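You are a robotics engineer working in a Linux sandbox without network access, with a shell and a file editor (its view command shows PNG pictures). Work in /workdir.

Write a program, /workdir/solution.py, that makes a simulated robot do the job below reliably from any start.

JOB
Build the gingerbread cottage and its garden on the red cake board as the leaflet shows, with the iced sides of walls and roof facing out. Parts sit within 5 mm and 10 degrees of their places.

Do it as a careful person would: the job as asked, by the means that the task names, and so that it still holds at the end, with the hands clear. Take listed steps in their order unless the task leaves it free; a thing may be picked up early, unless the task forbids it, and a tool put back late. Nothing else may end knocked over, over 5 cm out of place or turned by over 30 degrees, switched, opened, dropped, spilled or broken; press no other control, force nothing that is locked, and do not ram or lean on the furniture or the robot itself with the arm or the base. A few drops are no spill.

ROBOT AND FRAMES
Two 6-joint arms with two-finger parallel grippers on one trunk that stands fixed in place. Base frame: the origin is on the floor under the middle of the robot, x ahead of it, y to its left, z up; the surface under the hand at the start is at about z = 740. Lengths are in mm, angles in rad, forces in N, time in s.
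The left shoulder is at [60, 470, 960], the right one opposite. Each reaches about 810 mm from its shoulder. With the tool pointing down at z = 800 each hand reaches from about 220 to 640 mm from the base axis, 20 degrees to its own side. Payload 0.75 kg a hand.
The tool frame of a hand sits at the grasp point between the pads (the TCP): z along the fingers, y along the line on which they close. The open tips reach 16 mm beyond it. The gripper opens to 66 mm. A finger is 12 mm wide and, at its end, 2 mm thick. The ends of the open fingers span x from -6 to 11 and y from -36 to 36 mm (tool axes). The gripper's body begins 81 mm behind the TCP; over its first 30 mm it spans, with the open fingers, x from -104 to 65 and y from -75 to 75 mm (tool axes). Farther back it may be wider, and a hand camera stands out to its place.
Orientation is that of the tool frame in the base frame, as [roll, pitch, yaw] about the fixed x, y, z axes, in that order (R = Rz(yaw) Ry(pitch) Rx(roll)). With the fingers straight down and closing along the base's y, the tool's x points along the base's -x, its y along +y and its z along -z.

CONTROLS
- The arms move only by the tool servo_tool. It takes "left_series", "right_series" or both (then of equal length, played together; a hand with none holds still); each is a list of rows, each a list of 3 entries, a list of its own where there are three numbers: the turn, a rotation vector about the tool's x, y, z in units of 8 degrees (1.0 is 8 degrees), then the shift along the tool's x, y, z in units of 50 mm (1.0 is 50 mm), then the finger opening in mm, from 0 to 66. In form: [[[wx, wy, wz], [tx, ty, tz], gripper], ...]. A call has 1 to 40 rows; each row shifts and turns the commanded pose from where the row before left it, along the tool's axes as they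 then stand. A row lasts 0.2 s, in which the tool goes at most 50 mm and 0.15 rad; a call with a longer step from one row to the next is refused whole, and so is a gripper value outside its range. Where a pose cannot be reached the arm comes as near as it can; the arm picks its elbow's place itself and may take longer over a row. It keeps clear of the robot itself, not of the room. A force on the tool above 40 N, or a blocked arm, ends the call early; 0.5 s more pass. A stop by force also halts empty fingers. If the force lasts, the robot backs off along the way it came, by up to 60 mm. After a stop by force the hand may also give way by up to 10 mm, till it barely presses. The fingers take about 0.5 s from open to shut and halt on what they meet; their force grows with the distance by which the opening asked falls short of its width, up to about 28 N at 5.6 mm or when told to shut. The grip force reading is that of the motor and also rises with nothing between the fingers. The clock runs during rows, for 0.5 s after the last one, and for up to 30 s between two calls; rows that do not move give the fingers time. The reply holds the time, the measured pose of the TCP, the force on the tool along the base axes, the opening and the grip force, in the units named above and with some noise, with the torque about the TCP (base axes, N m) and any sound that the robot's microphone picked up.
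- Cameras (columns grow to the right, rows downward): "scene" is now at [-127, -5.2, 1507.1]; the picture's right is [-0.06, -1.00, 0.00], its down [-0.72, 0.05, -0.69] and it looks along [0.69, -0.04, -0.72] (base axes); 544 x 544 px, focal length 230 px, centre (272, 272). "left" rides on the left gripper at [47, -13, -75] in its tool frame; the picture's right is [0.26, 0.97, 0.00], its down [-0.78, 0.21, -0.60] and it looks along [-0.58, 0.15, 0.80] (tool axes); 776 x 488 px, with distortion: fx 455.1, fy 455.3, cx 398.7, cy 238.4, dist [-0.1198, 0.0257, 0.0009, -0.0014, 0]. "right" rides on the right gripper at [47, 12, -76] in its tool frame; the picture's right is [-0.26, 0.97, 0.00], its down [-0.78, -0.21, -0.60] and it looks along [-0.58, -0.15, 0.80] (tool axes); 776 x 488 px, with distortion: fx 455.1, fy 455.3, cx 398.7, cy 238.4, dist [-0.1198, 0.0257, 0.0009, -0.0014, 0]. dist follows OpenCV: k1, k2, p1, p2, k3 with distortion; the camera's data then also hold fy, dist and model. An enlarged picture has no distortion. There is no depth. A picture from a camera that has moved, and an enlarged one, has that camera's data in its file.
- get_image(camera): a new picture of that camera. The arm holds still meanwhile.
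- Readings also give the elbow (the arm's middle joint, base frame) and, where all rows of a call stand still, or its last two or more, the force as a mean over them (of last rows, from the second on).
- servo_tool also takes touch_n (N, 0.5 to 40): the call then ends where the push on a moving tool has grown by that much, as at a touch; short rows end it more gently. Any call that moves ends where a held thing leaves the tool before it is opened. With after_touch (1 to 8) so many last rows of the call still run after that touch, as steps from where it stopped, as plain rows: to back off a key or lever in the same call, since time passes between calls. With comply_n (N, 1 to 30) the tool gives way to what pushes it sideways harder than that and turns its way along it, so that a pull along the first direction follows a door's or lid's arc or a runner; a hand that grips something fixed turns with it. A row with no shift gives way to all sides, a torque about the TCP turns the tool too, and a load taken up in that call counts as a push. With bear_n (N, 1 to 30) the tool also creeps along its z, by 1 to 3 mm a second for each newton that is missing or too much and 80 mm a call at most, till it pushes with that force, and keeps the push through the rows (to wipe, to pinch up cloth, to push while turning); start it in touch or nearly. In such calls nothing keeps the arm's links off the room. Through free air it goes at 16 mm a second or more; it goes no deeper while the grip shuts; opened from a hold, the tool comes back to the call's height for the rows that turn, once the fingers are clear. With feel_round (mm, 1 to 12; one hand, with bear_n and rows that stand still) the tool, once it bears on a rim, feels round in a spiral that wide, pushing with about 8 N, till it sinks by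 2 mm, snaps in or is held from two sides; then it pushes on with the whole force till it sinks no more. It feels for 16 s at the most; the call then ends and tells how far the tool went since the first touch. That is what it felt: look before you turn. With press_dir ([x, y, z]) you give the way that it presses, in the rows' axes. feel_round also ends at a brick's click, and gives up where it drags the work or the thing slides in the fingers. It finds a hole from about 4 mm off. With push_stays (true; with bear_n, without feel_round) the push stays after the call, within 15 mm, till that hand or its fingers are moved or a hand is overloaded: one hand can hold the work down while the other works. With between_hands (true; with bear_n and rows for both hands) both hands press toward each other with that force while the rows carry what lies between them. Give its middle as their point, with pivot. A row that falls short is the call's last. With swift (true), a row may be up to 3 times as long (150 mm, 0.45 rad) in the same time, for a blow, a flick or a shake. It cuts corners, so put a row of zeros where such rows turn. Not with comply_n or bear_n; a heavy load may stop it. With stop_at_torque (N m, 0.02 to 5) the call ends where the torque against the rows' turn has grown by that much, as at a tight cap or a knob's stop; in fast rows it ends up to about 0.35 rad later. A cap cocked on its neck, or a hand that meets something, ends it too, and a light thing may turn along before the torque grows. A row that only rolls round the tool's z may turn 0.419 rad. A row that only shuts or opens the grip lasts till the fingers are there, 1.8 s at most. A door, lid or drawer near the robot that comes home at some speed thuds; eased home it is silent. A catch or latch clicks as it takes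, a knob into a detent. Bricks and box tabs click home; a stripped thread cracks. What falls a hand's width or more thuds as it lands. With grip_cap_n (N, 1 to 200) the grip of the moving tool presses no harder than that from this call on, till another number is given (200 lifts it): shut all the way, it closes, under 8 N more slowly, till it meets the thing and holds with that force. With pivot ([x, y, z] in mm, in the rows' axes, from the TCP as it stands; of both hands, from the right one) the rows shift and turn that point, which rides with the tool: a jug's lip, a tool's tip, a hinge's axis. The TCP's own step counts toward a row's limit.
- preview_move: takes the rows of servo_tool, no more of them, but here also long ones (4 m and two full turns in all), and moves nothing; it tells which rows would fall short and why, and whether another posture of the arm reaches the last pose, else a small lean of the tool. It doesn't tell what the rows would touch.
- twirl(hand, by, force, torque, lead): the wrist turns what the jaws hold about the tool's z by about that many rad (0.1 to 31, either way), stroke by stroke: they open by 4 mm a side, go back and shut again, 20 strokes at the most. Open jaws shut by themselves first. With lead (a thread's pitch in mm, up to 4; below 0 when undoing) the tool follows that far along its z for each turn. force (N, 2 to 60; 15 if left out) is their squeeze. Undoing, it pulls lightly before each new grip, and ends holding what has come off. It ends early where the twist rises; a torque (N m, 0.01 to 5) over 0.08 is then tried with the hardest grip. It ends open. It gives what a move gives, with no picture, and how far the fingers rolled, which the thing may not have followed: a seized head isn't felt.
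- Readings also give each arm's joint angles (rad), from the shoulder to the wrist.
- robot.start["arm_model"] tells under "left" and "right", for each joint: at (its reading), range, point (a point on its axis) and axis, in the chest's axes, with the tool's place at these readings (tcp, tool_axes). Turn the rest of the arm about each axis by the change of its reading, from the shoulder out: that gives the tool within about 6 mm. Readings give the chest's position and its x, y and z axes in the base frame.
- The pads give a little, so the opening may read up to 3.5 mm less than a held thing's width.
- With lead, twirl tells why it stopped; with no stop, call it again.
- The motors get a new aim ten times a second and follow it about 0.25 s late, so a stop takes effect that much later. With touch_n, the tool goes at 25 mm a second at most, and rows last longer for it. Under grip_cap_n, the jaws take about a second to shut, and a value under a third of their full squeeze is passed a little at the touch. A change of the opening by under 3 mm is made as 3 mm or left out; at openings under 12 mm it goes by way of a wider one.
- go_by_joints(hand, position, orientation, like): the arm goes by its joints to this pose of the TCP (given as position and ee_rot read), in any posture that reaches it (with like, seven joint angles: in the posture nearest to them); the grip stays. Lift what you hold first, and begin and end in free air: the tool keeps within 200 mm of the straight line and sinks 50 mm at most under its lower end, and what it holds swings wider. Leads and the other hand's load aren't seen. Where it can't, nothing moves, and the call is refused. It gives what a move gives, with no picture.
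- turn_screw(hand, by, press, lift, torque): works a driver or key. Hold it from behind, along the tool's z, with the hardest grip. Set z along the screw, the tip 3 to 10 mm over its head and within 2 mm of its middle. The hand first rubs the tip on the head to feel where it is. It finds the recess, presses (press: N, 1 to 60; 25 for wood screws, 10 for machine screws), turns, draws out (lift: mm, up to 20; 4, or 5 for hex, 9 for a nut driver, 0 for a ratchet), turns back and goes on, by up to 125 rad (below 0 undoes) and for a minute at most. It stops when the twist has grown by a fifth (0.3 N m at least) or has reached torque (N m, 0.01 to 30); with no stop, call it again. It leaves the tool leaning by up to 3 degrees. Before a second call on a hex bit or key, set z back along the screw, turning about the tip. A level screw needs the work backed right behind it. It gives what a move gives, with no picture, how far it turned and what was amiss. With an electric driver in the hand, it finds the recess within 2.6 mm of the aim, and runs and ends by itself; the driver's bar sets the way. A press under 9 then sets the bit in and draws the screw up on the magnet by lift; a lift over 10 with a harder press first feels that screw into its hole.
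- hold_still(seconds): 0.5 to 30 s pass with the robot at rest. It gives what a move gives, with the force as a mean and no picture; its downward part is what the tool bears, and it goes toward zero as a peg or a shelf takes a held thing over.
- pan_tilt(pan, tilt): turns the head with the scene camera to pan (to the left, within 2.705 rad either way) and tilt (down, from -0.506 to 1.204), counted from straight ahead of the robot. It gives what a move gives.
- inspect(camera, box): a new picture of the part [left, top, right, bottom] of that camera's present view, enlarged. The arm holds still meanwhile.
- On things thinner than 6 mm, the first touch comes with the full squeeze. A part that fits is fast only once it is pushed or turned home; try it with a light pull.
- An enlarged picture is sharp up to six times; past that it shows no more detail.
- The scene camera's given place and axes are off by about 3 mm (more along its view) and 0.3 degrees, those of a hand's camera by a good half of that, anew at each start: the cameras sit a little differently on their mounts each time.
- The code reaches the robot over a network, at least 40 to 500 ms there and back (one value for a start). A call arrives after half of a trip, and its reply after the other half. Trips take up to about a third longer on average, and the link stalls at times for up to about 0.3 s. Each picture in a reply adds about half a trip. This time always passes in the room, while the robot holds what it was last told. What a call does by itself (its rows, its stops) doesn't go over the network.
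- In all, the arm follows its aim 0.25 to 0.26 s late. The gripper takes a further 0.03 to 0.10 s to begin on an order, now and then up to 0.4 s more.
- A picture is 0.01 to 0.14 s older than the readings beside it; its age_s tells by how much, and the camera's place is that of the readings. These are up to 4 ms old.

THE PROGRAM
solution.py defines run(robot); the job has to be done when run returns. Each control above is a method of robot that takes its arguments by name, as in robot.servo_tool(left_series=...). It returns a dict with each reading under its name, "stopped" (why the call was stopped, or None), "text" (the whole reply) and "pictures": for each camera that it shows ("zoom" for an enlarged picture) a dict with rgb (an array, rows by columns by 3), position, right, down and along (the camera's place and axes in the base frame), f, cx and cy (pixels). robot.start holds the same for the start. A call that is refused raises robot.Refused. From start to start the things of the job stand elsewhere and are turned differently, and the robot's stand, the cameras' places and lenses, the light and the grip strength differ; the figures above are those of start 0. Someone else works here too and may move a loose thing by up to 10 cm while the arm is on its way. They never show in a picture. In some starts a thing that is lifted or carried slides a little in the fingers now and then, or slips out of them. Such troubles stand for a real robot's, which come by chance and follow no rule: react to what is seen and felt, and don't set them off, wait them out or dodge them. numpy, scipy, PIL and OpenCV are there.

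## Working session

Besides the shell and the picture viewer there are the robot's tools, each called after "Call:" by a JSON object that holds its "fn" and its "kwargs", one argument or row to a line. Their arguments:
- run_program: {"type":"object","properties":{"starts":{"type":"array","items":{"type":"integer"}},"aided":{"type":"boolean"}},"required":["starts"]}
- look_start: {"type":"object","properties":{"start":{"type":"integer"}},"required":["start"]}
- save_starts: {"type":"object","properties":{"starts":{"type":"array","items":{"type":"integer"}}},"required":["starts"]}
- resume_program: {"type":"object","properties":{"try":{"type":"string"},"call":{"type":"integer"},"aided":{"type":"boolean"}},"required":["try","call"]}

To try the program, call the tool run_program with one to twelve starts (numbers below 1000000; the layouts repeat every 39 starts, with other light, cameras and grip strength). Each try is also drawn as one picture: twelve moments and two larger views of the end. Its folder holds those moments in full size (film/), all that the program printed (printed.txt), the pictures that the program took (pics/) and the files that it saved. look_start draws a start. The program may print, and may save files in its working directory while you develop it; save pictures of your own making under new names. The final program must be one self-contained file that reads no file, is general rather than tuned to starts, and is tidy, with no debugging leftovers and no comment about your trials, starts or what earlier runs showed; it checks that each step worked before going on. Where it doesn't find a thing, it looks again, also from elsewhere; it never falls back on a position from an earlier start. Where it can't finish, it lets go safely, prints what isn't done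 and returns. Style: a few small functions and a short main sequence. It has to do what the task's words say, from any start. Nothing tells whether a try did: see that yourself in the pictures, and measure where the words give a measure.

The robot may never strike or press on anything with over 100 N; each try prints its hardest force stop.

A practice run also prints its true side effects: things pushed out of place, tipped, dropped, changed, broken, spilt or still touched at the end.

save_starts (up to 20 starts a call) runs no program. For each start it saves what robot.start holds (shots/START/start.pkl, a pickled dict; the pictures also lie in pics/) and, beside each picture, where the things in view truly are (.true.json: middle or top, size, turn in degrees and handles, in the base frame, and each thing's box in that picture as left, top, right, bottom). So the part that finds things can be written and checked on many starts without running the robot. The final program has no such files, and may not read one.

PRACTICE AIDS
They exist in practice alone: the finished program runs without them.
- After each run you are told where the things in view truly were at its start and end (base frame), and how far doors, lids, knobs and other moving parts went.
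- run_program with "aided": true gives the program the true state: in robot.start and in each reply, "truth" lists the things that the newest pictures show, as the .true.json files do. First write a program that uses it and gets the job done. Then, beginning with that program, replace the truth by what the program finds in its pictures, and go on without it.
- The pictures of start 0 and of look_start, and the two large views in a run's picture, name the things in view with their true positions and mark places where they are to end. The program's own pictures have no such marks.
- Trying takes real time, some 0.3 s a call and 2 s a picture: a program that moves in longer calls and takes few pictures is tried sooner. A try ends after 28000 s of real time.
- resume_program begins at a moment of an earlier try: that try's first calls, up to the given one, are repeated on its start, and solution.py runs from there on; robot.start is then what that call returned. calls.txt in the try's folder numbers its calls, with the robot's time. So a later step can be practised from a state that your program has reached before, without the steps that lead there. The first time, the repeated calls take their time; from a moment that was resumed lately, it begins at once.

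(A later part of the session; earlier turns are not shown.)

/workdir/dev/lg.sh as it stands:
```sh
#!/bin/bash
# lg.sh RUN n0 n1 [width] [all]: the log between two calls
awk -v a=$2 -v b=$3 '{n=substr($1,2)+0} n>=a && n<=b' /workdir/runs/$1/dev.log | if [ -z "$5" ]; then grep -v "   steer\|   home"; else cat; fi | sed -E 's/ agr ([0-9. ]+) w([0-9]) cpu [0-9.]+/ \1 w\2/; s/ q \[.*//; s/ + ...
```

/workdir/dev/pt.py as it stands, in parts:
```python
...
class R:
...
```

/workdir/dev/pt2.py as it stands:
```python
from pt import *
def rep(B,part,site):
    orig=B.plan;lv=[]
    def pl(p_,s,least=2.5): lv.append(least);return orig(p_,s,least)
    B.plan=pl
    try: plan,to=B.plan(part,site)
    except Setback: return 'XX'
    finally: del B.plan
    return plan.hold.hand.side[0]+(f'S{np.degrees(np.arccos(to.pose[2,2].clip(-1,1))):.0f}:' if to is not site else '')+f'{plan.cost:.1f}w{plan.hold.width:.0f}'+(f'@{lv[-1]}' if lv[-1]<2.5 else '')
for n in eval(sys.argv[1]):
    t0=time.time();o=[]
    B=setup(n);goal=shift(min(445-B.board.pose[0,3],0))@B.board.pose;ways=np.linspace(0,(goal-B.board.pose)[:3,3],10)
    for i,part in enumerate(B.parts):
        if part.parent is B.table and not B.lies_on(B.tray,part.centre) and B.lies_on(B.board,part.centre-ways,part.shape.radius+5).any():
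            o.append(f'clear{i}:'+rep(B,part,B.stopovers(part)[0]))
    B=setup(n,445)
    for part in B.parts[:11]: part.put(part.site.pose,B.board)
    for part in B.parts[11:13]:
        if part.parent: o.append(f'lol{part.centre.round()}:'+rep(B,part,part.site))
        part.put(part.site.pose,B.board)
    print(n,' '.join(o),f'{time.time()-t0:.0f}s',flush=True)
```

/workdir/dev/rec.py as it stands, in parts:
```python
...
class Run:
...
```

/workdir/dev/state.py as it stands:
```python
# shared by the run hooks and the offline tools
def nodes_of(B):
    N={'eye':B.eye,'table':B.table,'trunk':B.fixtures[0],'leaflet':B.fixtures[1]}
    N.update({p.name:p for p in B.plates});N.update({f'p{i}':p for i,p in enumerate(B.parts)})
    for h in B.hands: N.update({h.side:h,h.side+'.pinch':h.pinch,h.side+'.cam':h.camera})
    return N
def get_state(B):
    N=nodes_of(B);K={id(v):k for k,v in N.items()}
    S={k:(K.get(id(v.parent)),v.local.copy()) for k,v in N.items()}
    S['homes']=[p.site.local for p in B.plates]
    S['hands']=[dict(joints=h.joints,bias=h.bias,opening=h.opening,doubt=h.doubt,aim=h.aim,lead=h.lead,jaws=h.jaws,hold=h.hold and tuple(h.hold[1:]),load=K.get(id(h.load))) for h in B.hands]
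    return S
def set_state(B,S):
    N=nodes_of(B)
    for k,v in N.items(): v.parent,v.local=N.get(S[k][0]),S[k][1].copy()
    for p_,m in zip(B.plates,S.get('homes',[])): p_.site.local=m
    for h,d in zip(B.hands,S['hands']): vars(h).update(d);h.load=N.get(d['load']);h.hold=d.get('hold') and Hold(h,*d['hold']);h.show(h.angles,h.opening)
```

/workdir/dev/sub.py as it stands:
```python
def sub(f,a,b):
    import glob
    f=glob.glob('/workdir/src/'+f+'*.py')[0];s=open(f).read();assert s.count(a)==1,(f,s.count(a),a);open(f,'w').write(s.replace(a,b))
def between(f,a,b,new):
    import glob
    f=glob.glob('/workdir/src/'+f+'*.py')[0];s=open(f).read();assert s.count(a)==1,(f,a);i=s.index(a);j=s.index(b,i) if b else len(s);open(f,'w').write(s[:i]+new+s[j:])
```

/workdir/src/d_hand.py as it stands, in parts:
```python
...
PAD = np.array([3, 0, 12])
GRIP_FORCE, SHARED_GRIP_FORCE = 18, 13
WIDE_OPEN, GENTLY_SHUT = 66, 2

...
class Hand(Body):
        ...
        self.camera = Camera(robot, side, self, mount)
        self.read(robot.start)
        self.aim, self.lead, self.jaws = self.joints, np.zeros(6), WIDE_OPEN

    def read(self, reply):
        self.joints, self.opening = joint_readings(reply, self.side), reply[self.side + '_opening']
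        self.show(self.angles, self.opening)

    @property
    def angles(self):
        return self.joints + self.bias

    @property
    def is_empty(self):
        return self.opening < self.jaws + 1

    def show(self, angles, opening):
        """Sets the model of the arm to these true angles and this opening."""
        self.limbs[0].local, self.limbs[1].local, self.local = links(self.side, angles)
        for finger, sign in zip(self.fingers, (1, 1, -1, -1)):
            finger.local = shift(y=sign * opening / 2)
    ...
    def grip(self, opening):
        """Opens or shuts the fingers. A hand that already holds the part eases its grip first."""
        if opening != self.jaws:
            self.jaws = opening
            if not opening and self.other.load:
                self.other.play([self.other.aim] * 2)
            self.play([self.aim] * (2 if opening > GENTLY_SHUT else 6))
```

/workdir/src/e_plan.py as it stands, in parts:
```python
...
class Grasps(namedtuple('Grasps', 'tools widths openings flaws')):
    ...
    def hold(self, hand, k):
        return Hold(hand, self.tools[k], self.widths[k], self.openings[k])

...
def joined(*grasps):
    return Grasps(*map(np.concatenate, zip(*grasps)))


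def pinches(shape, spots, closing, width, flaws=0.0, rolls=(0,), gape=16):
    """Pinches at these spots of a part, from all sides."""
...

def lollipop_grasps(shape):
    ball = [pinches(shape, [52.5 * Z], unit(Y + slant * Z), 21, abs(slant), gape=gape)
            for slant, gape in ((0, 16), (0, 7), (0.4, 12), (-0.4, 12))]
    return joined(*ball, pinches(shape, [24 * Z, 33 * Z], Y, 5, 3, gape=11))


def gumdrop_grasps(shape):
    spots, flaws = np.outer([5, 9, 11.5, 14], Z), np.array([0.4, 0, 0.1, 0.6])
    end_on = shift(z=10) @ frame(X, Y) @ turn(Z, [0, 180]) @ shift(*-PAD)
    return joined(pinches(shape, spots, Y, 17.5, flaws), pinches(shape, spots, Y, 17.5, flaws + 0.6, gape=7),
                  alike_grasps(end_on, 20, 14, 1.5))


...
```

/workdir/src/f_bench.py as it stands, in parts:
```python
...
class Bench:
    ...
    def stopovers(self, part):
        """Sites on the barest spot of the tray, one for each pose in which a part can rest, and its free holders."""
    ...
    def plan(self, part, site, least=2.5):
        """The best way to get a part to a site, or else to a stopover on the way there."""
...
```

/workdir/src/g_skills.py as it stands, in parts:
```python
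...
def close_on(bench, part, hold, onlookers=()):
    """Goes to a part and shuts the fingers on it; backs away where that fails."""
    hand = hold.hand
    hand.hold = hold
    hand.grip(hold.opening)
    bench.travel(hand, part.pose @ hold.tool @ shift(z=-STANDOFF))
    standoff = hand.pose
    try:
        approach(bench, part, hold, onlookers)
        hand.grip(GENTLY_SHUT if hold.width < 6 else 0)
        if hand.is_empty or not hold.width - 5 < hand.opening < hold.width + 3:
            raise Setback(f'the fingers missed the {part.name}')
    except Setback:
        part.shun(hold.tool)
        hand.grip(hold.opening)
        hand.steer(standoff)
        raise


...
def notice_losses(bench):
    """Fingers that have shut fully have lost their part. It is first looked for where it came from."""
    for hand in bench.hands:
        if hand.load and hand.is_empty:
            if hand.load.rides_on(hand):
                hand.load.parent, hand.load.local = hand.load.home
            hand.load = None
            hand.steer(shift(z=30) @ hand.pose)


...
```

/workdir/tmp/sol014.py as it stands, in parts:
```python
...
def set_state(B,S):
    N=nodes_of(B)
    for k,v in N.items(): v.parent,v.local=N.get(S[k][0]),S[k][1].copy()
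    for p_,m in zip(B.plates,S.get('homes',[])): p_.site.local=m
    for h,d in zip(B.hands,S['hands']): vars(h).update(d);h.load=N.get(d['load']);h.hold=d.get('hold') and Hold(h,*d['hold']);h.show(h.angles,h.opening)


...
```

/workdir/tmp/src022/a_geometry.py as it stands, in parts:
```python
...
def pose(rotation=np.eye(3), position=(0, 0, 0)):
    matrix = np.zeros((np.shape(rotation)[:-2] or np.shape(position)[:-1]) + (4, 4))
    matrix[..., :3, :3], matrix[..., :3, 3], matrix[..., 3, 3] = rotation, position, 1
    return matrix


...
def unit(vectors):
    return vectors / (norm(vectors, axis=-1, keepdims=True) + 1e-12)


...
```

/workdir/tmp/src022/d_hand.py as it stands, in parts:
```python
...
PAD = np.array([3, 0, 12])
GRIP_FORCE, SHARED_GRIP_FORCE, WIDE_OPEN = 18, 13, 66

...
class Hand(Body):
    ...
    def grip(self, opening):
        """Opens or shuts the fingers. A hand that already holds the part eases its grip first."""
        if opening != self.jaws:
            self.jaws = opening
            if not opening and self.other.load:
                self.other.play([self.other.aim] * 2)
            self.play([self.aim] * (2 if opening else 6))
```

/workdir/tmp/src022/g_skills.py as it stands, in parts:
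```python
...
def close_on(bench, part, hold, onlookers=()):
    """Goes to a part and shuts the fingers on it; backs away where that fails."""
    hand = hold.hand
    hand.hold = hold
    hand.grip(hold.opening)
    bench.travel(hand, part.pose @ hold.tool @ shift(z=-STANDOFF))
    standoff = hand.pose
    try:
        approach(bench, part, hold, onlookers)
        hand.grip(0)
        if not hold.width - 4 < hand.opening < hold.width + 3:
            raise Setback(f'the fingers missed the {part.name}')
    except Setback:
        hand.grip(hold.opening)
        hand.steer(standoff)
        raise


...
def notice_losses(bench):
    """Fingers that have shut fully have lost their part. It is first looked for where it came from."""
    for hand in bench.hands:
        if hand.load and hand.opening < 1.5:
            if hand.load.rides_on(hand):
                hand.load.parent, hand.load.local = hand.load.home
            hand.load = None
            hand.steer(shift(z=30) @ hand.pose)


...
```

```bash
cd /workdir; for s in 71 1 10 29 34 38 14 21 9 4 22 11; do echo "== $s"; grep -h "plan \|shut\|SETBACK\|=====\|stir\|in hand\|!!" runs/023_start$s/dev.log | sed 's/  */ /g' | cut -c1-120 | awk '{printf "%s | ", $0} END {print ""}' | sed 's/plan lollipop right cost/P/g; s/cpu [0-9.]*//g; s/pad \[[^]]*\]//g' | cut -c1-1100; done
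```

```text
== 71
[71 200s] shut left 43.9 | [86 236s] P 2.4  w 21  | [99 261s] shut right 19.2 | [102 264s] P 0.8  w 21  | [138 309s] ===== 11 lollipop 73s [ 0.3 0.3 0. 0.5 -0.3 -6.5] | [145 325s] P 6.6  w 5 STOPOVER [ 377.9 -274. 755.2] [ 0.9 -0.4 0.2]  | [157 360s] shut right 4.1 | [164 370s] in hand lollipop True pinch [ 1.4 0.6 -2.3 -3.2 2.7 -1.5]  est-true [-6. -0.2 0.5] tilt 82 lollipop | [164 370s] P 0.4  w 5 STOPOVER [ 377.7 -274.1 755.2] [ 0.9 -0.4 0.2]  | [190 431s] P 0.7  w 21  | [217 474s] shut right 16.8 | [220 477s] P 0.0  w 21  | [262 526s] ===== 12 lollipop 217s [ 0.6 0.5 -0.8 -0. 1.1 4.1] | 
== 1
[49 137s] P 2.2  w 21  | [66 172s] shut right 18.8 | [69 175s] P 0.3  w 21  | [97 209s] ===== 12 lollipop 72s [ -74.6 -196.1 -24.3 1.3 78.6 -2.2] | [114 244s] shut right 43.7 | [130 279s] P 1.9  w 21  | [161 324s] shut right 18.9 | [164 327s] P 0.3  w 21  | [199 368s] ===== 11 lollipop 89s [ 0.2 -0.5 -0.7 -0.5 -0.9 5.7] | [200 368s] P 0.8  w 21  | [224 411s] shut right 18.9 | [227 414s] P 0.1  w 21  | [255 449s] ===== 12 lollipop 81s [ 1.4 -0.1 -0.8 -0.3 -2. -0.1] | 
== 10
[63 173s] shut left 43.8 | [70 188s] !! ['stopped in row 10 (left hand): the held thing left the tool; the commanded pose is now the measured one'] | [72 197s] SETBACK drag stopped in row 10 (left hand): the held thing left the tool; the commanded pose is now the measur | [87 224s] shut left 43.7 | [102 254s] P 1.5  w 21  | [132 289s] shut right 18.9 | [135 292s] P 0.7  w 21  | [167 329s] ===== 11 lollipop 74s [ 0.9 -0.9 0. 4.3 -0.2 8.4] | [168 329s] P 0.9  w 21 STOPOVER [ 440.4 -280.9 754. ] [ 0.4 -0.9 0.2]  | [193 374s] shut right 19.0 | [196 376s] P 0.3  w 21 STOPOVER [ 456.8 -277.7 754. ] [-0.1 -1. 0.2]  | [221 417s] P 0.6  w 21  | [245 451s] shut right 19.2 | [248 453s] P 0.0  w 21  | [279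 484s] ===== 12 lollipop 155s [ 0.9 -0.2 -1.1 -0. -1.5 0.5] | 
== 29
[53 170s] plan purple gumdrop right cost 0.4  w 17.5 STOPOVER [ 425. -428. 760.6] [-0.5 0.9 -0. ]  | [67 234s] shut right 15.8 | [70 236s] plan purple gumdrop right cost 0.1  w 17.5 STOPOVER [ 424.8 -428.1 760.6] [-0.5 0.9 -0. ] c | [95 297s] ===== 16 purple gumdrop 127s [ -58.7 -350.1 -1.1 -74.6 -45.5 -0.1] | [112 336s] shut right 43.6 | [128 375s] P 1.0  w 21  | [153 416s] shut right 18.8 | [156 419s] P 0.0  w 21  | [198 482s] ===== 11 lollipop 107s [-0.5 -0.6 -0.3 -1.3 1.1 -0.1] | [199 482s] P 0.6  w 21  | [230 532s] shut right 18.8 | [233 535s] P 0.0  w 21  | [263 580s] ===== 12 lollipop 98s [ 1. -0.6 -0.9 -0.6 -1.9 -2.6] | 
== 34
[55 177s] P 2.0  w 21  | [72 212s] shut right 19.2 | [75 215s] P 0.1  w 21  | [101 249s] ===== 11 lollipop 72s [ -73.6 -296.1 -24.9 -5. 77.5 -4. ] | [102 249s] plan purple gumdrop right cost 0.4  w 17.5 STOPOVER [ 460.6 -430.8 760.8] [-0. 1. -0.]  | [119 302s] shut right 15.2 | [122 305s] plan purple gumdrop right cost 0.1  w 17.5 STOPOVER [ 460.6 -430.8 760.8] [-0. 1. -0.]  | [152 368s] ===== 15 purple gumdrop 119s [ -59.2 -371.2 -1. -89.5 -4.6 -4.3] | [167 402s] shut right 43.6 | [185 443s] P 1.2  w 21  | [211 486s] shut right 19.2 | [214 489s] P 0.1  w 21 STOPOVER [ 445. -308.4 754.4] [0.5 0.9 0.2]  | [239 537s] P 0.6  w 21  | [259 575s] shut right 19.2 | [262 578s] P 0.0  w 21  | [299 629s] ===== 11 lollipop 185s [ 0.4 -0.4 -0.4 -1. -1.6 0.2] | [300 629s] P 0.7  w 21  | [320 659s] shut right 19.2 | [323 662s] P 0.1  w 21  | [353 701s] ===== 12 lollipop 73s [-0.7 -0.4 -0.6 -0.2 0.5 -1.5] | 
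== 38
[51 158s] P 6.7  w 5 STOPOVER [ 266.4 -195.1 754.5] [ 0.8 -0.5 0.2]  | [67 195s] shut right 4.2 | [70 198s] P 0.2  w 5 STOPOVER [ 266. -195. 754.5] [ 0.8 -0.5 0.2]  | [97 241s] P 0.8  w 21  | [123 281s] shut right 18.2 | [126 285s] P 0.2  w 21  | [157 326s] stir right | [171 344s] ===== 11 lollipop 186s [-0.2 0.2 -0.4 0.8 -1.5 -8.7] | [172 344s] P 1.7  w 21  | [188 382s] shut right 18.6 | [191 384s] P 0.0  w 21  | [209 408s] stir right | [213 415s] stir right | [242 447s] ===== 12 lollipop 102s [ 0.1 -0. 0. -0.5 -1.2 4.5] | 
== 14
[83 272s] shut right 44.0 | [88 284s] !! ['stopped in row 11 (right hand): the held thing left the tool; the commanded pose is now the measured one' | [90 293s] SETBACK drag stopped in row 11 (right hand): the held thing left the tool; the commanded pose is now the measu | [107 330s] shut right 44.4 | [123 369s] P 2.4  w 21  | [138 401s] shut right 18.9 | [141 404s] P 0.6  w 21  | [171 450s] ===== 11 lollipop 81s [ 0.9 0.3 -0.5 0.3 -0.9 -2.8] | [172 450s] P 0.9  w 21  | [200 507s] shut right 19.0 | [203 510s] P 0.0  w 21  | [233 557s] ===== 12 lollipop 106s [ 1.2 -0.1 -0.8 -0.2 -1. 4. ] | 
== 21
[51 162s] P 1.0  w 21  | [78 200s] shut right 18.8 | [81 203s] P 0.3  w 21  | [113 244s] ===== 11 lollipop 82s [ 1. 0.6 -0.4 0.5 -2. -5.8] | [120 259s] P 1.4  w 21  | [138 289s] shut right 19.1 | [141 292s] P 0.4  w 21  | [160 317s] stir right | [174 333s] ===== 12 lollipop 90s [ 1.2 0.8 0.1 0.1 -3.5 5.1] | 
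== 9
[51 154s] P 1.2  w 21  | [80 200s] shut right 18.8 | [83 203s] P 0.3  w 21  | [115 249s] ===== 11 lollipop 95s [ 0.5 -1. -0.1 3.5 2.9 -4.1] | [116 249s] P 0.5  w 21  | [138 296s] shut right 19.0 | [141 299s] P 0.0  w 21  | [171 337s] ===== 12 lollipop 88s [-1. 0.1 -0.4 -0.6 2.3 -0.4] | 
== 4
[67 207s] shut right 43.7 | [80 235s] P 0.9  w 21  | [94 261s] shut right 18.7 | [97 263s] P 0.0  w 21  | [125 299s] stir right | [145 329s] ===== 11 lollipop 94s [-0.7 -0.3 -0.5 -0.7 2.3 -5.1] | [146 329s] P 1.3  w 21  | [162 356s] shut right 18.7 | [165 358s] P 0.0  w 21  | [195 396s] ===== 12 lollipop 67s [ 0.9 -0.2 0.4 -0.2 -2.2 3.4] | 
== 22
[49 152s] P 0.9  w 21  | [74 204s] shut right 18.9 | [77 206s] P 0.1  w 21  | [103 243s] ===== 11 lollipop 90s [ 44.1 -478.7 -24.5 11.4 78.2 6.7] | [120 282s] shut right 43.8 | [133 311s] P 1.0  w 21  | [154 345s] shut right 18.5 | [157 348s] P 0.3  w 21  | [189 391s] ===== 11 lollipop 80s [ 0.8 -0.2 -0.5 0.3 -1.3 2.2] | [190 391s] P 0.9  w 21  | [213 433s] shut right 18.9 | [216 436s] P 0.1  w 21  | [248 482s] ===== 12 lollipop 91s [ 0.3 -0.6 0.3 -0.8 -1.6 8.3] | 
== 11
[51 158s] P 1.2  w 21 STOPOVER [ 422.1 -545.9 754.2] [-0. 1. 0.2]  | [73 196s] shut right 19.2 | [76 198s] P 0.1  w 21 STOPOVER [ 422.2 -545.8 754.2] [-0. 1. 0.2]  | [96 229s] P 0.6  w 21  | [116 260s] shut right 18.9 | [119 263s] P 0.0  w 21  | [138 288s] stir right | [158 314s] ===== 11 lollipop 156s [ 0.7 -0.7 -0.1 -1.2 -2.6 -1.3] | [159 314s] P 0.9  w 21  | [184 351s] shut right 19.2 | [187 354s] P 0.0  w 21  | [236 408s] ===== 12 lollipop 94s [-0. 0.4 -0.1 0.3 0.7 2.1] | 
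```

```bash
cd /workdir; dev/lg.sh 023_start71 140 192 240 all | cut -c1-260; cat dev/gf.py; python dev/gf.py runs/023_start71 runs/023_start38; cat dev/crop.py
```

```text
140 travel left to [300. 470. 1010.] z [-0. -0. -10.] left [1.6 -2. -0.3 -0.6 0.3 -1. ]
141 travel right to [300. -470. 1010.] z [-0. -0. -10.] left [-5. 3.9 -0.8 1. 1.1 0.5]
142 fit board sup 0.94 0.90 w1 moved [0.2 0.2 -0. -0. -0. -0. ] 
142 plate board at [441.8 11.8] off home [-85.7 -2.7 -0. -0. 0.1 -0.3]
143 fit rack sup 0.72 0.92 w1 moved [0.2 -0. 0. 0. -0.1 0. ] 
143 plate rack at [517.6 299.5] off home [0.2 -0. 0. 0. -0.1 0. ]
144 fit tray sup 0.86 0.94 w1 moved [0.2 -0.1 0. -0. -0. -0. ] 
144 plate tray at [516.4 -277.3] off home [0.1 0.1 0. -0. -0. 0.1]
145 fit lollipop sup 0.65 0.90 w1 moved [0.6 -0.3 0. -0.3 0.6 0.7] est-true [-6.8 0.1 0.3] tilt 81
145 misfit h -0.2 max -0.2 aside 120.5
145 plan lollipop right cost 6.6 pad [0. 0. 33.] w 5 STOPOVER [377.9 -274. 755.2] [0.9 -0.4 0.2] cpu 12.7
145 pick_up lollipop
147 travel right to [473.4 -184.2 825.7] z [0. -2. -10.] left [2.1 -0.7 1.4 -0.3 -0.3 0. ]
149 fit lollipop sup 0.73 0.89 0.91 w1 moved [-0.2 -0.2 0.1 -1.2 0.3 -0.8] right [7.6 -1. 4.9 0.9 -2.9 -1.2] est-true [-7. -0.1 0.3] tilt 81
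150 steer right [-8.3 -4.1 -38.6 -1.7 3.6 0.3] left [-0.8 0.3 -5.1 -0.2 0.2 -0.1] calls 1
151 home right left [-0.6 -0.2 0.2 -0.3 0.1 -0.1] calls 2
153 fit lollipop sup 0.67 0.85 0.90 w1 moved [-0.3 -0.1 -0.1 -0.7 -0.3 1.1] right [-0.4 0. -0.3 0.1 -0.1 0.2] est-true [-7.2 -0.2 0.2] tilt 81
154 steer right [1.3 -4.5 -21.5 -0.5 -0.3 1. ] left [-0.2 -0.6 0.9 0.2 0.2 -0.1] calls 1
154 home right left [-0.2 -0.6 0.9 0.2 0.2 -0.1] calls 1
156 fit lollipop sup 0.76 0.88 0.79 w1 moved [0.1 -0.5 0.1 0.7 -0.6 0.2] right [-0.3 -0.3 -0.9 -0. 0.1 0.1] est-true [-7.2 -0.7 0.3] tilt 81
157 shut right 4.1
158 steer right [0. 0. 45. 0. 0. -0.] left [0.6 1. 1. 0. -0.1 -0.4] calls 1
160 fit lollipop sup 0.60 0.91 0.84 w1 moved [0.6 1.5 3.6 1.8 0.2 0.6] right [0.1 -0.4 1.4 0.1 -0.1 -0.3] right.pinch [1.4 0.2 -2.5 0.6 1.7 -0.8] est-true [-6.9 -0. 0.4] tilt 81
161 travel left to [385.4 -46.4 852.3] z [7. -3. -7.] left [1.1 -2.7 3.2 -0.1 -0.8 0.3]
164 fit board sup 0.98 0.86 0.92 0.85 w1 moved [0. 0. 0. -0. -0. 0.] left [-2.3 -2.3 -1.7 0.1 0. -0.6] right [0.4 0.1 1.3 0. 0. -0.3] 
164 in hand lollipop True pinch [1.4 0.6 -2.3 -3.2 2.7 -1.5] cpu 11.0 est-true [-6. -0.2 0.5] tilt 82 lollipop
164 plan lollipop right cost 0.4 pad [2.2 -0.7 34.5] w 5 STOPOVER [377.7 -274.1 755.2] [0.9 -0.4 0.2] cpu 12.8
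165 travel left to [300. 470. 1010.] z [-0. -0. -10.] left [0.9 -3.2 -1.8 -0.3 -0.4 -0.3]
165 ease_in lollipop right site
166 travel right to [409.6 -288.9 800.5] z [2. -1. -10.] left [-3.1 1. -1.9 0.1 0.3 -0.1]
167 travel left to [311. -47.3 879.2] z [3. -4. -9.] left [5.8 2.8 2.6 0.7 -0.7 0.9]
170 fit lollipop sup 0.70 0.76 0.92 0.82 w1 moved [3.2 2.2 1.4 0.1 -2. -1.3] left [-0.1 -2.1 0.6 -0.1 -0. 0.1] right [3.8 2.2 0.5 -0.2 -0.2 0.4] right.pinch [0.4 -0.3 -1.1 -0.7 -1.4 1.9] est-true [-7.3 -0.5 0.9] tilt 82
171 steer right [0.6 -2.7 -17.1 0.4 1.4 1.5] left [-0.2 -0.4 0.4 -0.3 -0.1 0.2] calls 1
171 home right left [-0.2 -0.5 0.4 -0.3 -0.1 0.2] calls 1
174 fit lollipop sup 0.60 0.70 0.90 0.77 w1 moved [-0.7 0.1 -0.2 0.1 0. -0.6] left [-0. 0. -0.1 0. 0. 0. ] right [-0.2 -0.1 -0.4 -0. -0. -0.1] right.pinch [0.6 -0. -0.3 0. 0.1 0.5] est-true [-7.9 0.4 1.2] tilt 83
174 misfit h 12.2 max 12.3 aside 1.0
175 steer right [0.8 0.4 -6.2 0. 0.2 0.3] left [-0.9 -2.1 -0.8 -0.2 0.3 0.1] calls 1
177 home right left [0.1 0.3 -0.9 0.5 0.1 -0.2] calls 3
180 fit lollipop sup 0.56 0.71 0.85 0.74 w1 moved [0. 0.3 0.2 0.2 -0.1 -1.3] left [0.4 -0.1 -0.5 0.1 -0. -0. ] right [0.1 0.1 -0. -0. -0. -0. ] right.pinch [0.1 0.1 -0.2 0. 0.1 1.3] est-true [-8. 0.4 1.3] tilt 83
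180 misfit h 5.3 max 5.5 aside 1.3
180 misfit h 5.3 max 5.5 aside 1.3
181 steer right [0. -0.3 -6.4 -0.3 -0.1 1.5] left [-0.3 -0.7 2.9 -0. -0.3 0.1] calls 1
184 fit lollipop sup 0.54 0.68 0.84 0.75 w1 moved [0.6 -0.6 -1. 0.4 -0.2 -0.9] left [-0.2 -0.1 0. 0. -0. -0. ] right [0. -0.2 -0.6 0. -0. 0.1] right.pinch [-0.6 -0.1 0.6 -0.3 0. 1.1] est-true [-7.6 -0.4 0.8] tilt 81
184 misfit h 0.9 max 1.1 aside 1.6
184 let_go right
186 steer right [-7.7 7.3 54. 0. -0. -0. ] left [0.2 0.1 -2.8 0.1 0.1 -0.2] calls 1
189 fit lollipop sup 0.76 0.79 0.88 0.92 w1 moved [-0.1 -1.5 -0.6 -8.4 2.8 2.6] left [0.2 0.1 0.1 -0. -0. -0. ] right [-0.3 0.4 2.4 0.2 0.1 -0.2] est-true [-6.7 -0.9 1.3] tilt 81
190 fit lollipop sup 0.72 0.82 w1 moved [0. -0.1 -0. -0.6 0.9 0.9] est-true [-6.7 -1.1 1.3] tilt 81
190 misfit h 3.1 max 3.1 aside 198.6
190 plan lollipop right cost 0.7 pad [0. 0. 52.5] w 21 cpu 5.1
191 travel left to [300. 470. 1010.] z [-0. -0. -10.] left [0.2 -5.3 -4.6 -1.6 -0.4 -1.1]
191 pick_up lollipop
import sys,pickle,glob,re,numpy as np
for d in sys.argv[1:]:
    f=open(d+'/dev.pkl','rb');R={}
    while True:
        try: r=pickle.load(f)
        except Exception: break
        if r['kind']=='call': R[r['n']]=r['r']
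    out=[];name=''
    for l in open(d+'/dev.log'):
        m=re.match(r'\[(\d+) \d+s\] plan (\S+)',l)
        if m: name=m[2][:3]
        m=re.match(r'\[(\d+) \d+s\]\s+shut (\w+) ([\d.]+)',l)
        if m and int(m[1]) in R: out.append(f"{name}:{m[3]}/{R[int(m[1])][m[2]+'_grip_force']}")
    print(d,' '.join(out[:40]))
runs/023_start71 :43.9/16.9 lol:19.2/15.9 lol:4.1/14.5 lol:16.8/15.5
runs/023_start38 lol:4.2/13.9 lol:18.2/16.2 lol:18.6/16.7
# crop.py RUN partindex half cols n... : crops round a part in the views of these fits
import sys;sys.path.insert(0,'/workdir/dev')
argv=sys.argv;sys.argv=argv[:1]
from rec import *
R=Run(argv[1]);k=int(argv[2]);half=float(argv[3]);ims=[];labs=[]
for a in argv[5:]:
    r=R.fit(int(a));set_state(R.B,r['post']);P=R.B.parts[k]
    for v,(c,n) in zip(R.views(r),r['views']):
        u=v.pixels(P.centre);d=apply(inv(v.camera.pose),P.centre)[2];h=half*v.focal/d;S=320
        M=np.array([[S/2/h,0,S/2-u[0]*S/2/h],[0,S/2/h,S/2-u[1]*S/2/h]])
        ims.append(cv2.warpAffine(v.rgb[...,::-1].copy(),M,(S,S),flags=cv2.INTER_CUBIC));labs.append(f'{n} {c}')
montage(ims,int(argv[4]),'/workdir/tmp/a.png',labs)
```

```bash
cd /workdir; python dev/crop.py 023_start71 12 45 4 149 156 160 164 174 189
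```

```text
(no output)
```

View /workdir/tmp/a.png

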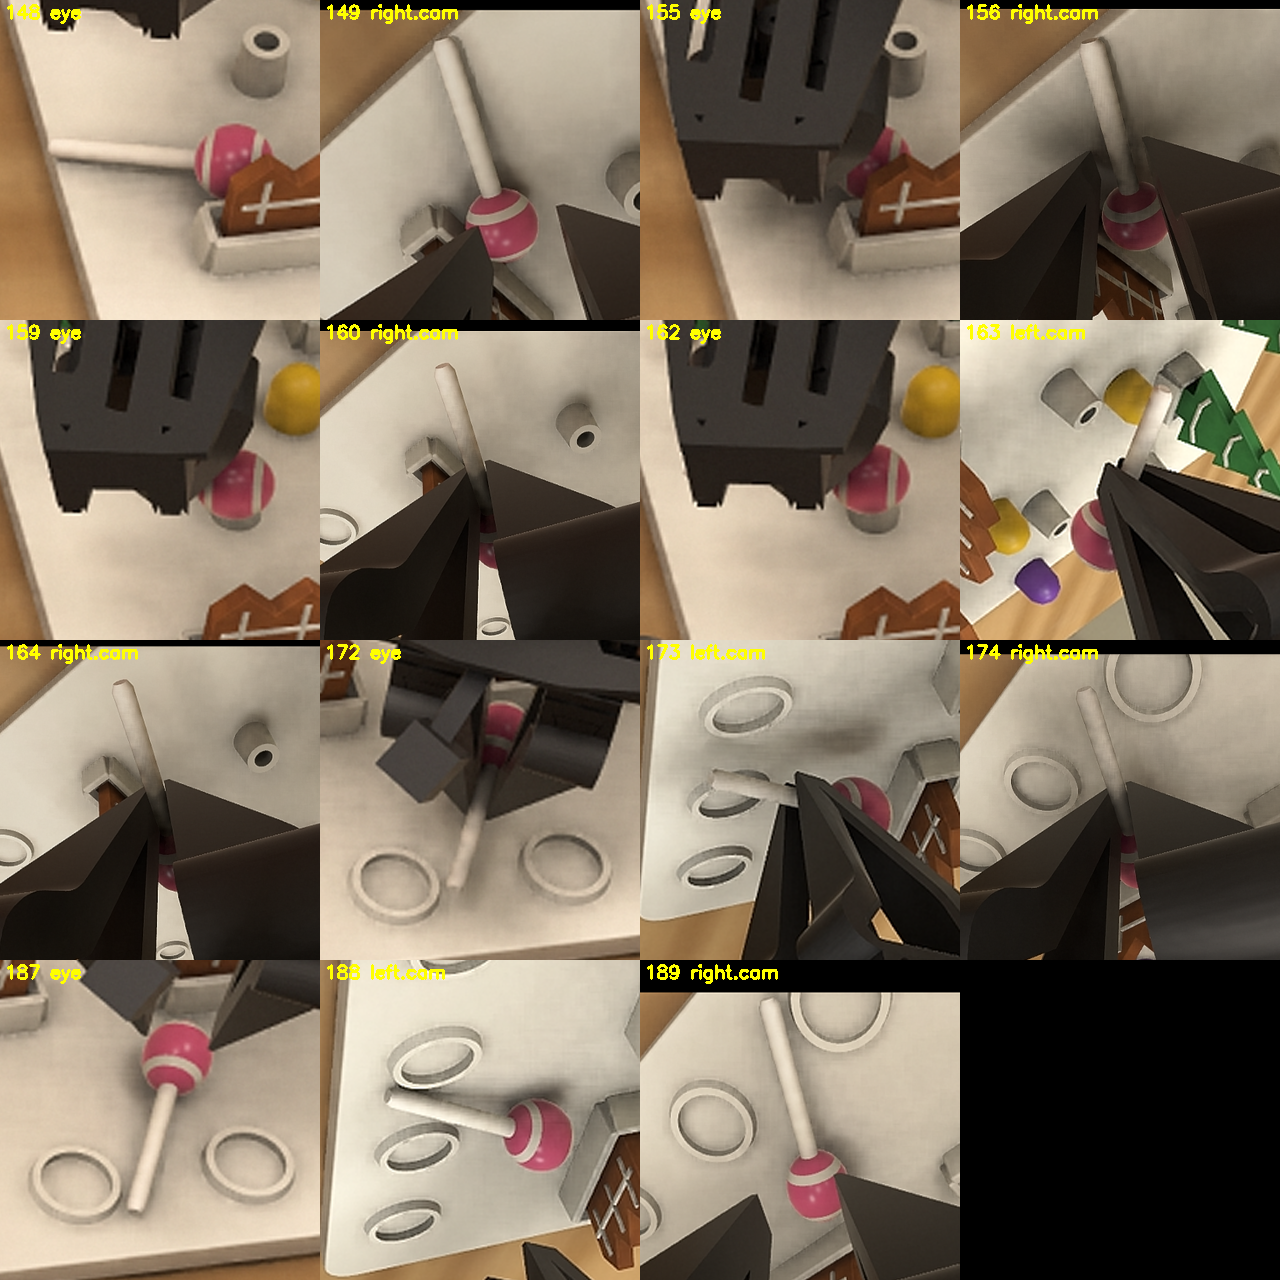

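```bash
cd /workdir; cat > tmp/ed.py <<'EOF'
import sys;sys.path.insert(0,'/workdir/dev')
from sub import *
between('e','def lollipop_grasps(','def gumdrop_grasps(','''def lollipop_grasps(shape):
    """Pinches on the ball, square to the stick or slanting. The thin stick doesn't bear a grip."""
    return joined(*[pinches(shape, [52.5 * Z], unit(Y + slant * Z), 21, abs(slant) + (16 - gape) / 12, gape=gape)
                    for slant in (0, 0.4, -0.4, 0.8, -0.8) for gape in (16, 7)])


''')
sub('d','''    @property
    def is_empty(self):
        return self.opening < self.jaws + 1

''','')
sub('d','(2 if opening > GENTLY_SHUT else 6)','(2 if opening else 6)')
sub('d','GRIP_FORCE, SHARED_GRIP_FORCE = 18, 13\nWIDE_OPEN, GENTLY_SHUT = 66, 2','GRIP_FORCE, SHARED_GRIP_FORCE, WIDE_OPEN = 18, 13, 66')
sub('g','''        hand.grip(GENTLY_SHUT if hold.width < 6 else 0)
        if hand.is_empty or not hold.width - 5 < hand.opening < hold.width + 3:''','''        hand.grip(0)
        if not hold.width - 4.5 < hand.opening < hold.width + 3:''')
sub('g','if hand.load and hand.is_empty:','if hand.load and hand.opening < 1.5:')
EOF
python tmp/ed.py; grep -n " w 5 \| w 5$" runs/02[0-3]*/dev.log | grep "pad \[ *-\?0\. *-\?0\. " | cut -c1-150
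cat > dev/pt3.py <<'EOF'
import sys;sys.path.insert(0,'/workdir/dev')
argv=sys.argv;sys.argv=argv[:1]
from rec import *
import re,time
def rep(B,part,site):
    orig=B.plan;lv=[]
    def pl(p_,s,least=2.5): lv.append(least);return orig(p_,s,least)
    B.plan=pl
    try: plan,to=B.plan(part,site)
    except Setback: return 'XX'
    finally: del B.plan
    t=plan.hold.tool
    return plan.hold.hand.side[0]+(f'S:' if to is not site else '')+f'{plan.cost:.1f} open {plan.hold.opening:.0f} slant {np.degrees(np.arcsin(t[2,1])):.0f} toolz {(part.pose@t)[:3,2]} @{lv[-1]}'
for a in argv[1:]:
    run,n=a.split(':');R=Run(run);r=[x for x in R.fits if x['n']<=int(n)][-1];set_state(R.B,r['post']);B=R.B;part=R.N[r['subject']]
    for h in B.hands: h.load=None
    t=time.time();print(a,part.name,part.centre,rep(B,part,part.site if B.board.pose[0,3]<465 else B.stopovers(part)[0]),'%.0fs'%(time.time()-t),flush=True)
EOF
cd dev; export OMP_NUM_THREADS=1; timeout 500 python pt2.py "[1,4,9,10,11,14,21,22,29,34,38]"
```

```text
runs/020_start29/dev.log:827:[1063 1903s] plan lollipop right cost 1.8 pad [ 0. -0. 33.] w 5  STOPOVER [ 530.4 -451.5  754.7] [0.  1.  0.2] cpu 15.3
runs/020_start3/dev.log:679:[901 1414s] plan lollipop right cost 1.9 pad [ 0.  0. 33.] w 5  STOPOVER [ 366.8 -402.1  754. ] [0.  1.  0.2] cpu 13.6
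runs/021_start29/dev.log:284:[345 687s] plan lollipop right cost 2.0 pad [ 0. -0. 24.] w 5   cpu 4.9
runs/021_start3/dev.log:198:[230 413s] plan lollipop right cost 1.9 pad [ 0.  0. 33.] w 5  STOPOVER [ 367.2 -401.8  754.3] [0.  1.  0.2] cpu 17.1
runs/022_start40/dev.log:61:[62 198s] plan lollipop right cost 1.7 pad [ 0.  0. 33.] w 5  STOPOVER [ 415.  -344.2  754. ] [ 0.  -1.   0.2] cpu 15.6
runs/022_start40/dev.log:184:[212 517s] plan lollipop right cost 1.7 pad [ 0. -0. 33.] w 5  STOPOVER [ 415.2 -344.1  753.8] [ 0.  -1.   0.2] cpu 14.7
runs/022_start71/dev.log:887:[1163 1916s] plan lollipop right cost 1.5 pad [ 0.  0. 33.] w 5  STOPOVER [ 377.8 -273.9  755.2] [ 0.9 -0.4  0.2] cpu 15.
runs/022_start77/dev.log:601:[778 1098s] plan lollipop right cost 1.8 pad [ 0.  0. 33.] w 5  STOPOVER [ 260.9 -204.5  754.8] [ 0.8 -0.5  0.2] cpu 13.1
runs/023_start38/dev.log:50:[51 158s] plan lollipop right cost 6.7 pad [ 0.  0. 33.] w 5  STOPOVER [ 266.4 -195.1  754.5] [ 0.8 -0.5  0.2] cpu 11.0
runs/023_start71/dev.log:128:[145 325s] plan lollipop right cost 6.6 pad [ 0.  0. 33.] w 5  STOPOVER [ 377.9 -274.   755.2] [ 0.9 -0.4  0.2] cpu 12.7
1 clear11:r1.2w21@0.5 lol[ 478. -243.  748.]:r1.6w21@0.5 lol[ 372. -416.  754.]:r2.5w21 109s
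4 lol[ 379. -327.  759.]:rS81:3.6w21 lol[ 604. -455.  759.]:r0.6w21 40s
9 lol[ 437. -146.  759.]:rS81:2.5w21 lol[ 578. -212.  771.]:r0.5w21 37s
10 lol[ 572. -115.  754.]:rS81:2.9w21@0.5 lol[ 597. -270.  759.]:r0.8w21 74s
11 lol[ 272. -409.  754.]:rS81:3.0w21@0.5 lol[ 555. -497.  759.]:r0.6w21 104s
14 lol[ 496. -219.  757.]:r1.2w21 lol[ 466. -455.  753.]:r2.0w21@0.5 65s
21 lol[ 452. -164.  759.]:r2.1w21 lol[ 528. -215.  759.]:rS81:2.5w21 36s
```

```bash
cd /workdir/dev; export OMP_NUM_THREADS=1; (timeout 560 python pt3.py 023_start71:145 023_start38:51 022_start40:62 020_start29:1063 > ../tmp/o1.txt 2>&1 & timeout 560 python pt3.py 020_start3:901 021_start29:345 022_start77:778 022_start71:1163  > ../tmp/o2.txt 2>&1; wait); cat ../tmp/o1.txt ../tmp/o2.txt
```

```text
023_start71:145 lollipop [ 477.2 -192.9  759.3] r4.3 open 28 slant 29 toolz [-0.3  0.3 -0.9] @2.5 27s
023_start38:51 lollipop [401.9 -84.8 747.7] rS:4.2 open 28 slant 26 toolz [ 0.1  0.4 -0.9] @1.5 49s
022_start40:62 lollipop [ 478.3 -244.2  747.4] r2.7 open 37 slant -47 toolz [-0.1  0.5 -0.9] @2.5 2s
020_start29:1063 lollipop [ 442.5 -287.7  758.8] r2.8 open 37 slant 38 toolz [ 0.4 -0.3 -0.9] @2.5 10s
020_start3:901 lollipop [ 331.4 -373.6  757. ] rS:2.3 open 37 slant 31 toolz [ 0.1  0.1 -1. ] @2.5 21s
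021_start29:345 lollipop [ 441.1 -287.4  759.7] r2.7 open 37 slant 38 toolz [ 0.4 -0.3 -0.9] @2.5 14s
022_start77:778 lollipop [397.  -95.2 748. ] rS:4.1 open 28 slant -38 toolz [-0.2  0.4 -0.9] @2.5 20s
022_start71:1163 lollipop [ 477.4 -192.8  759.2] rS:2.6 open 37 slant -38 toolz [-0.3  0.2 -0.9] @2.5 21s
```

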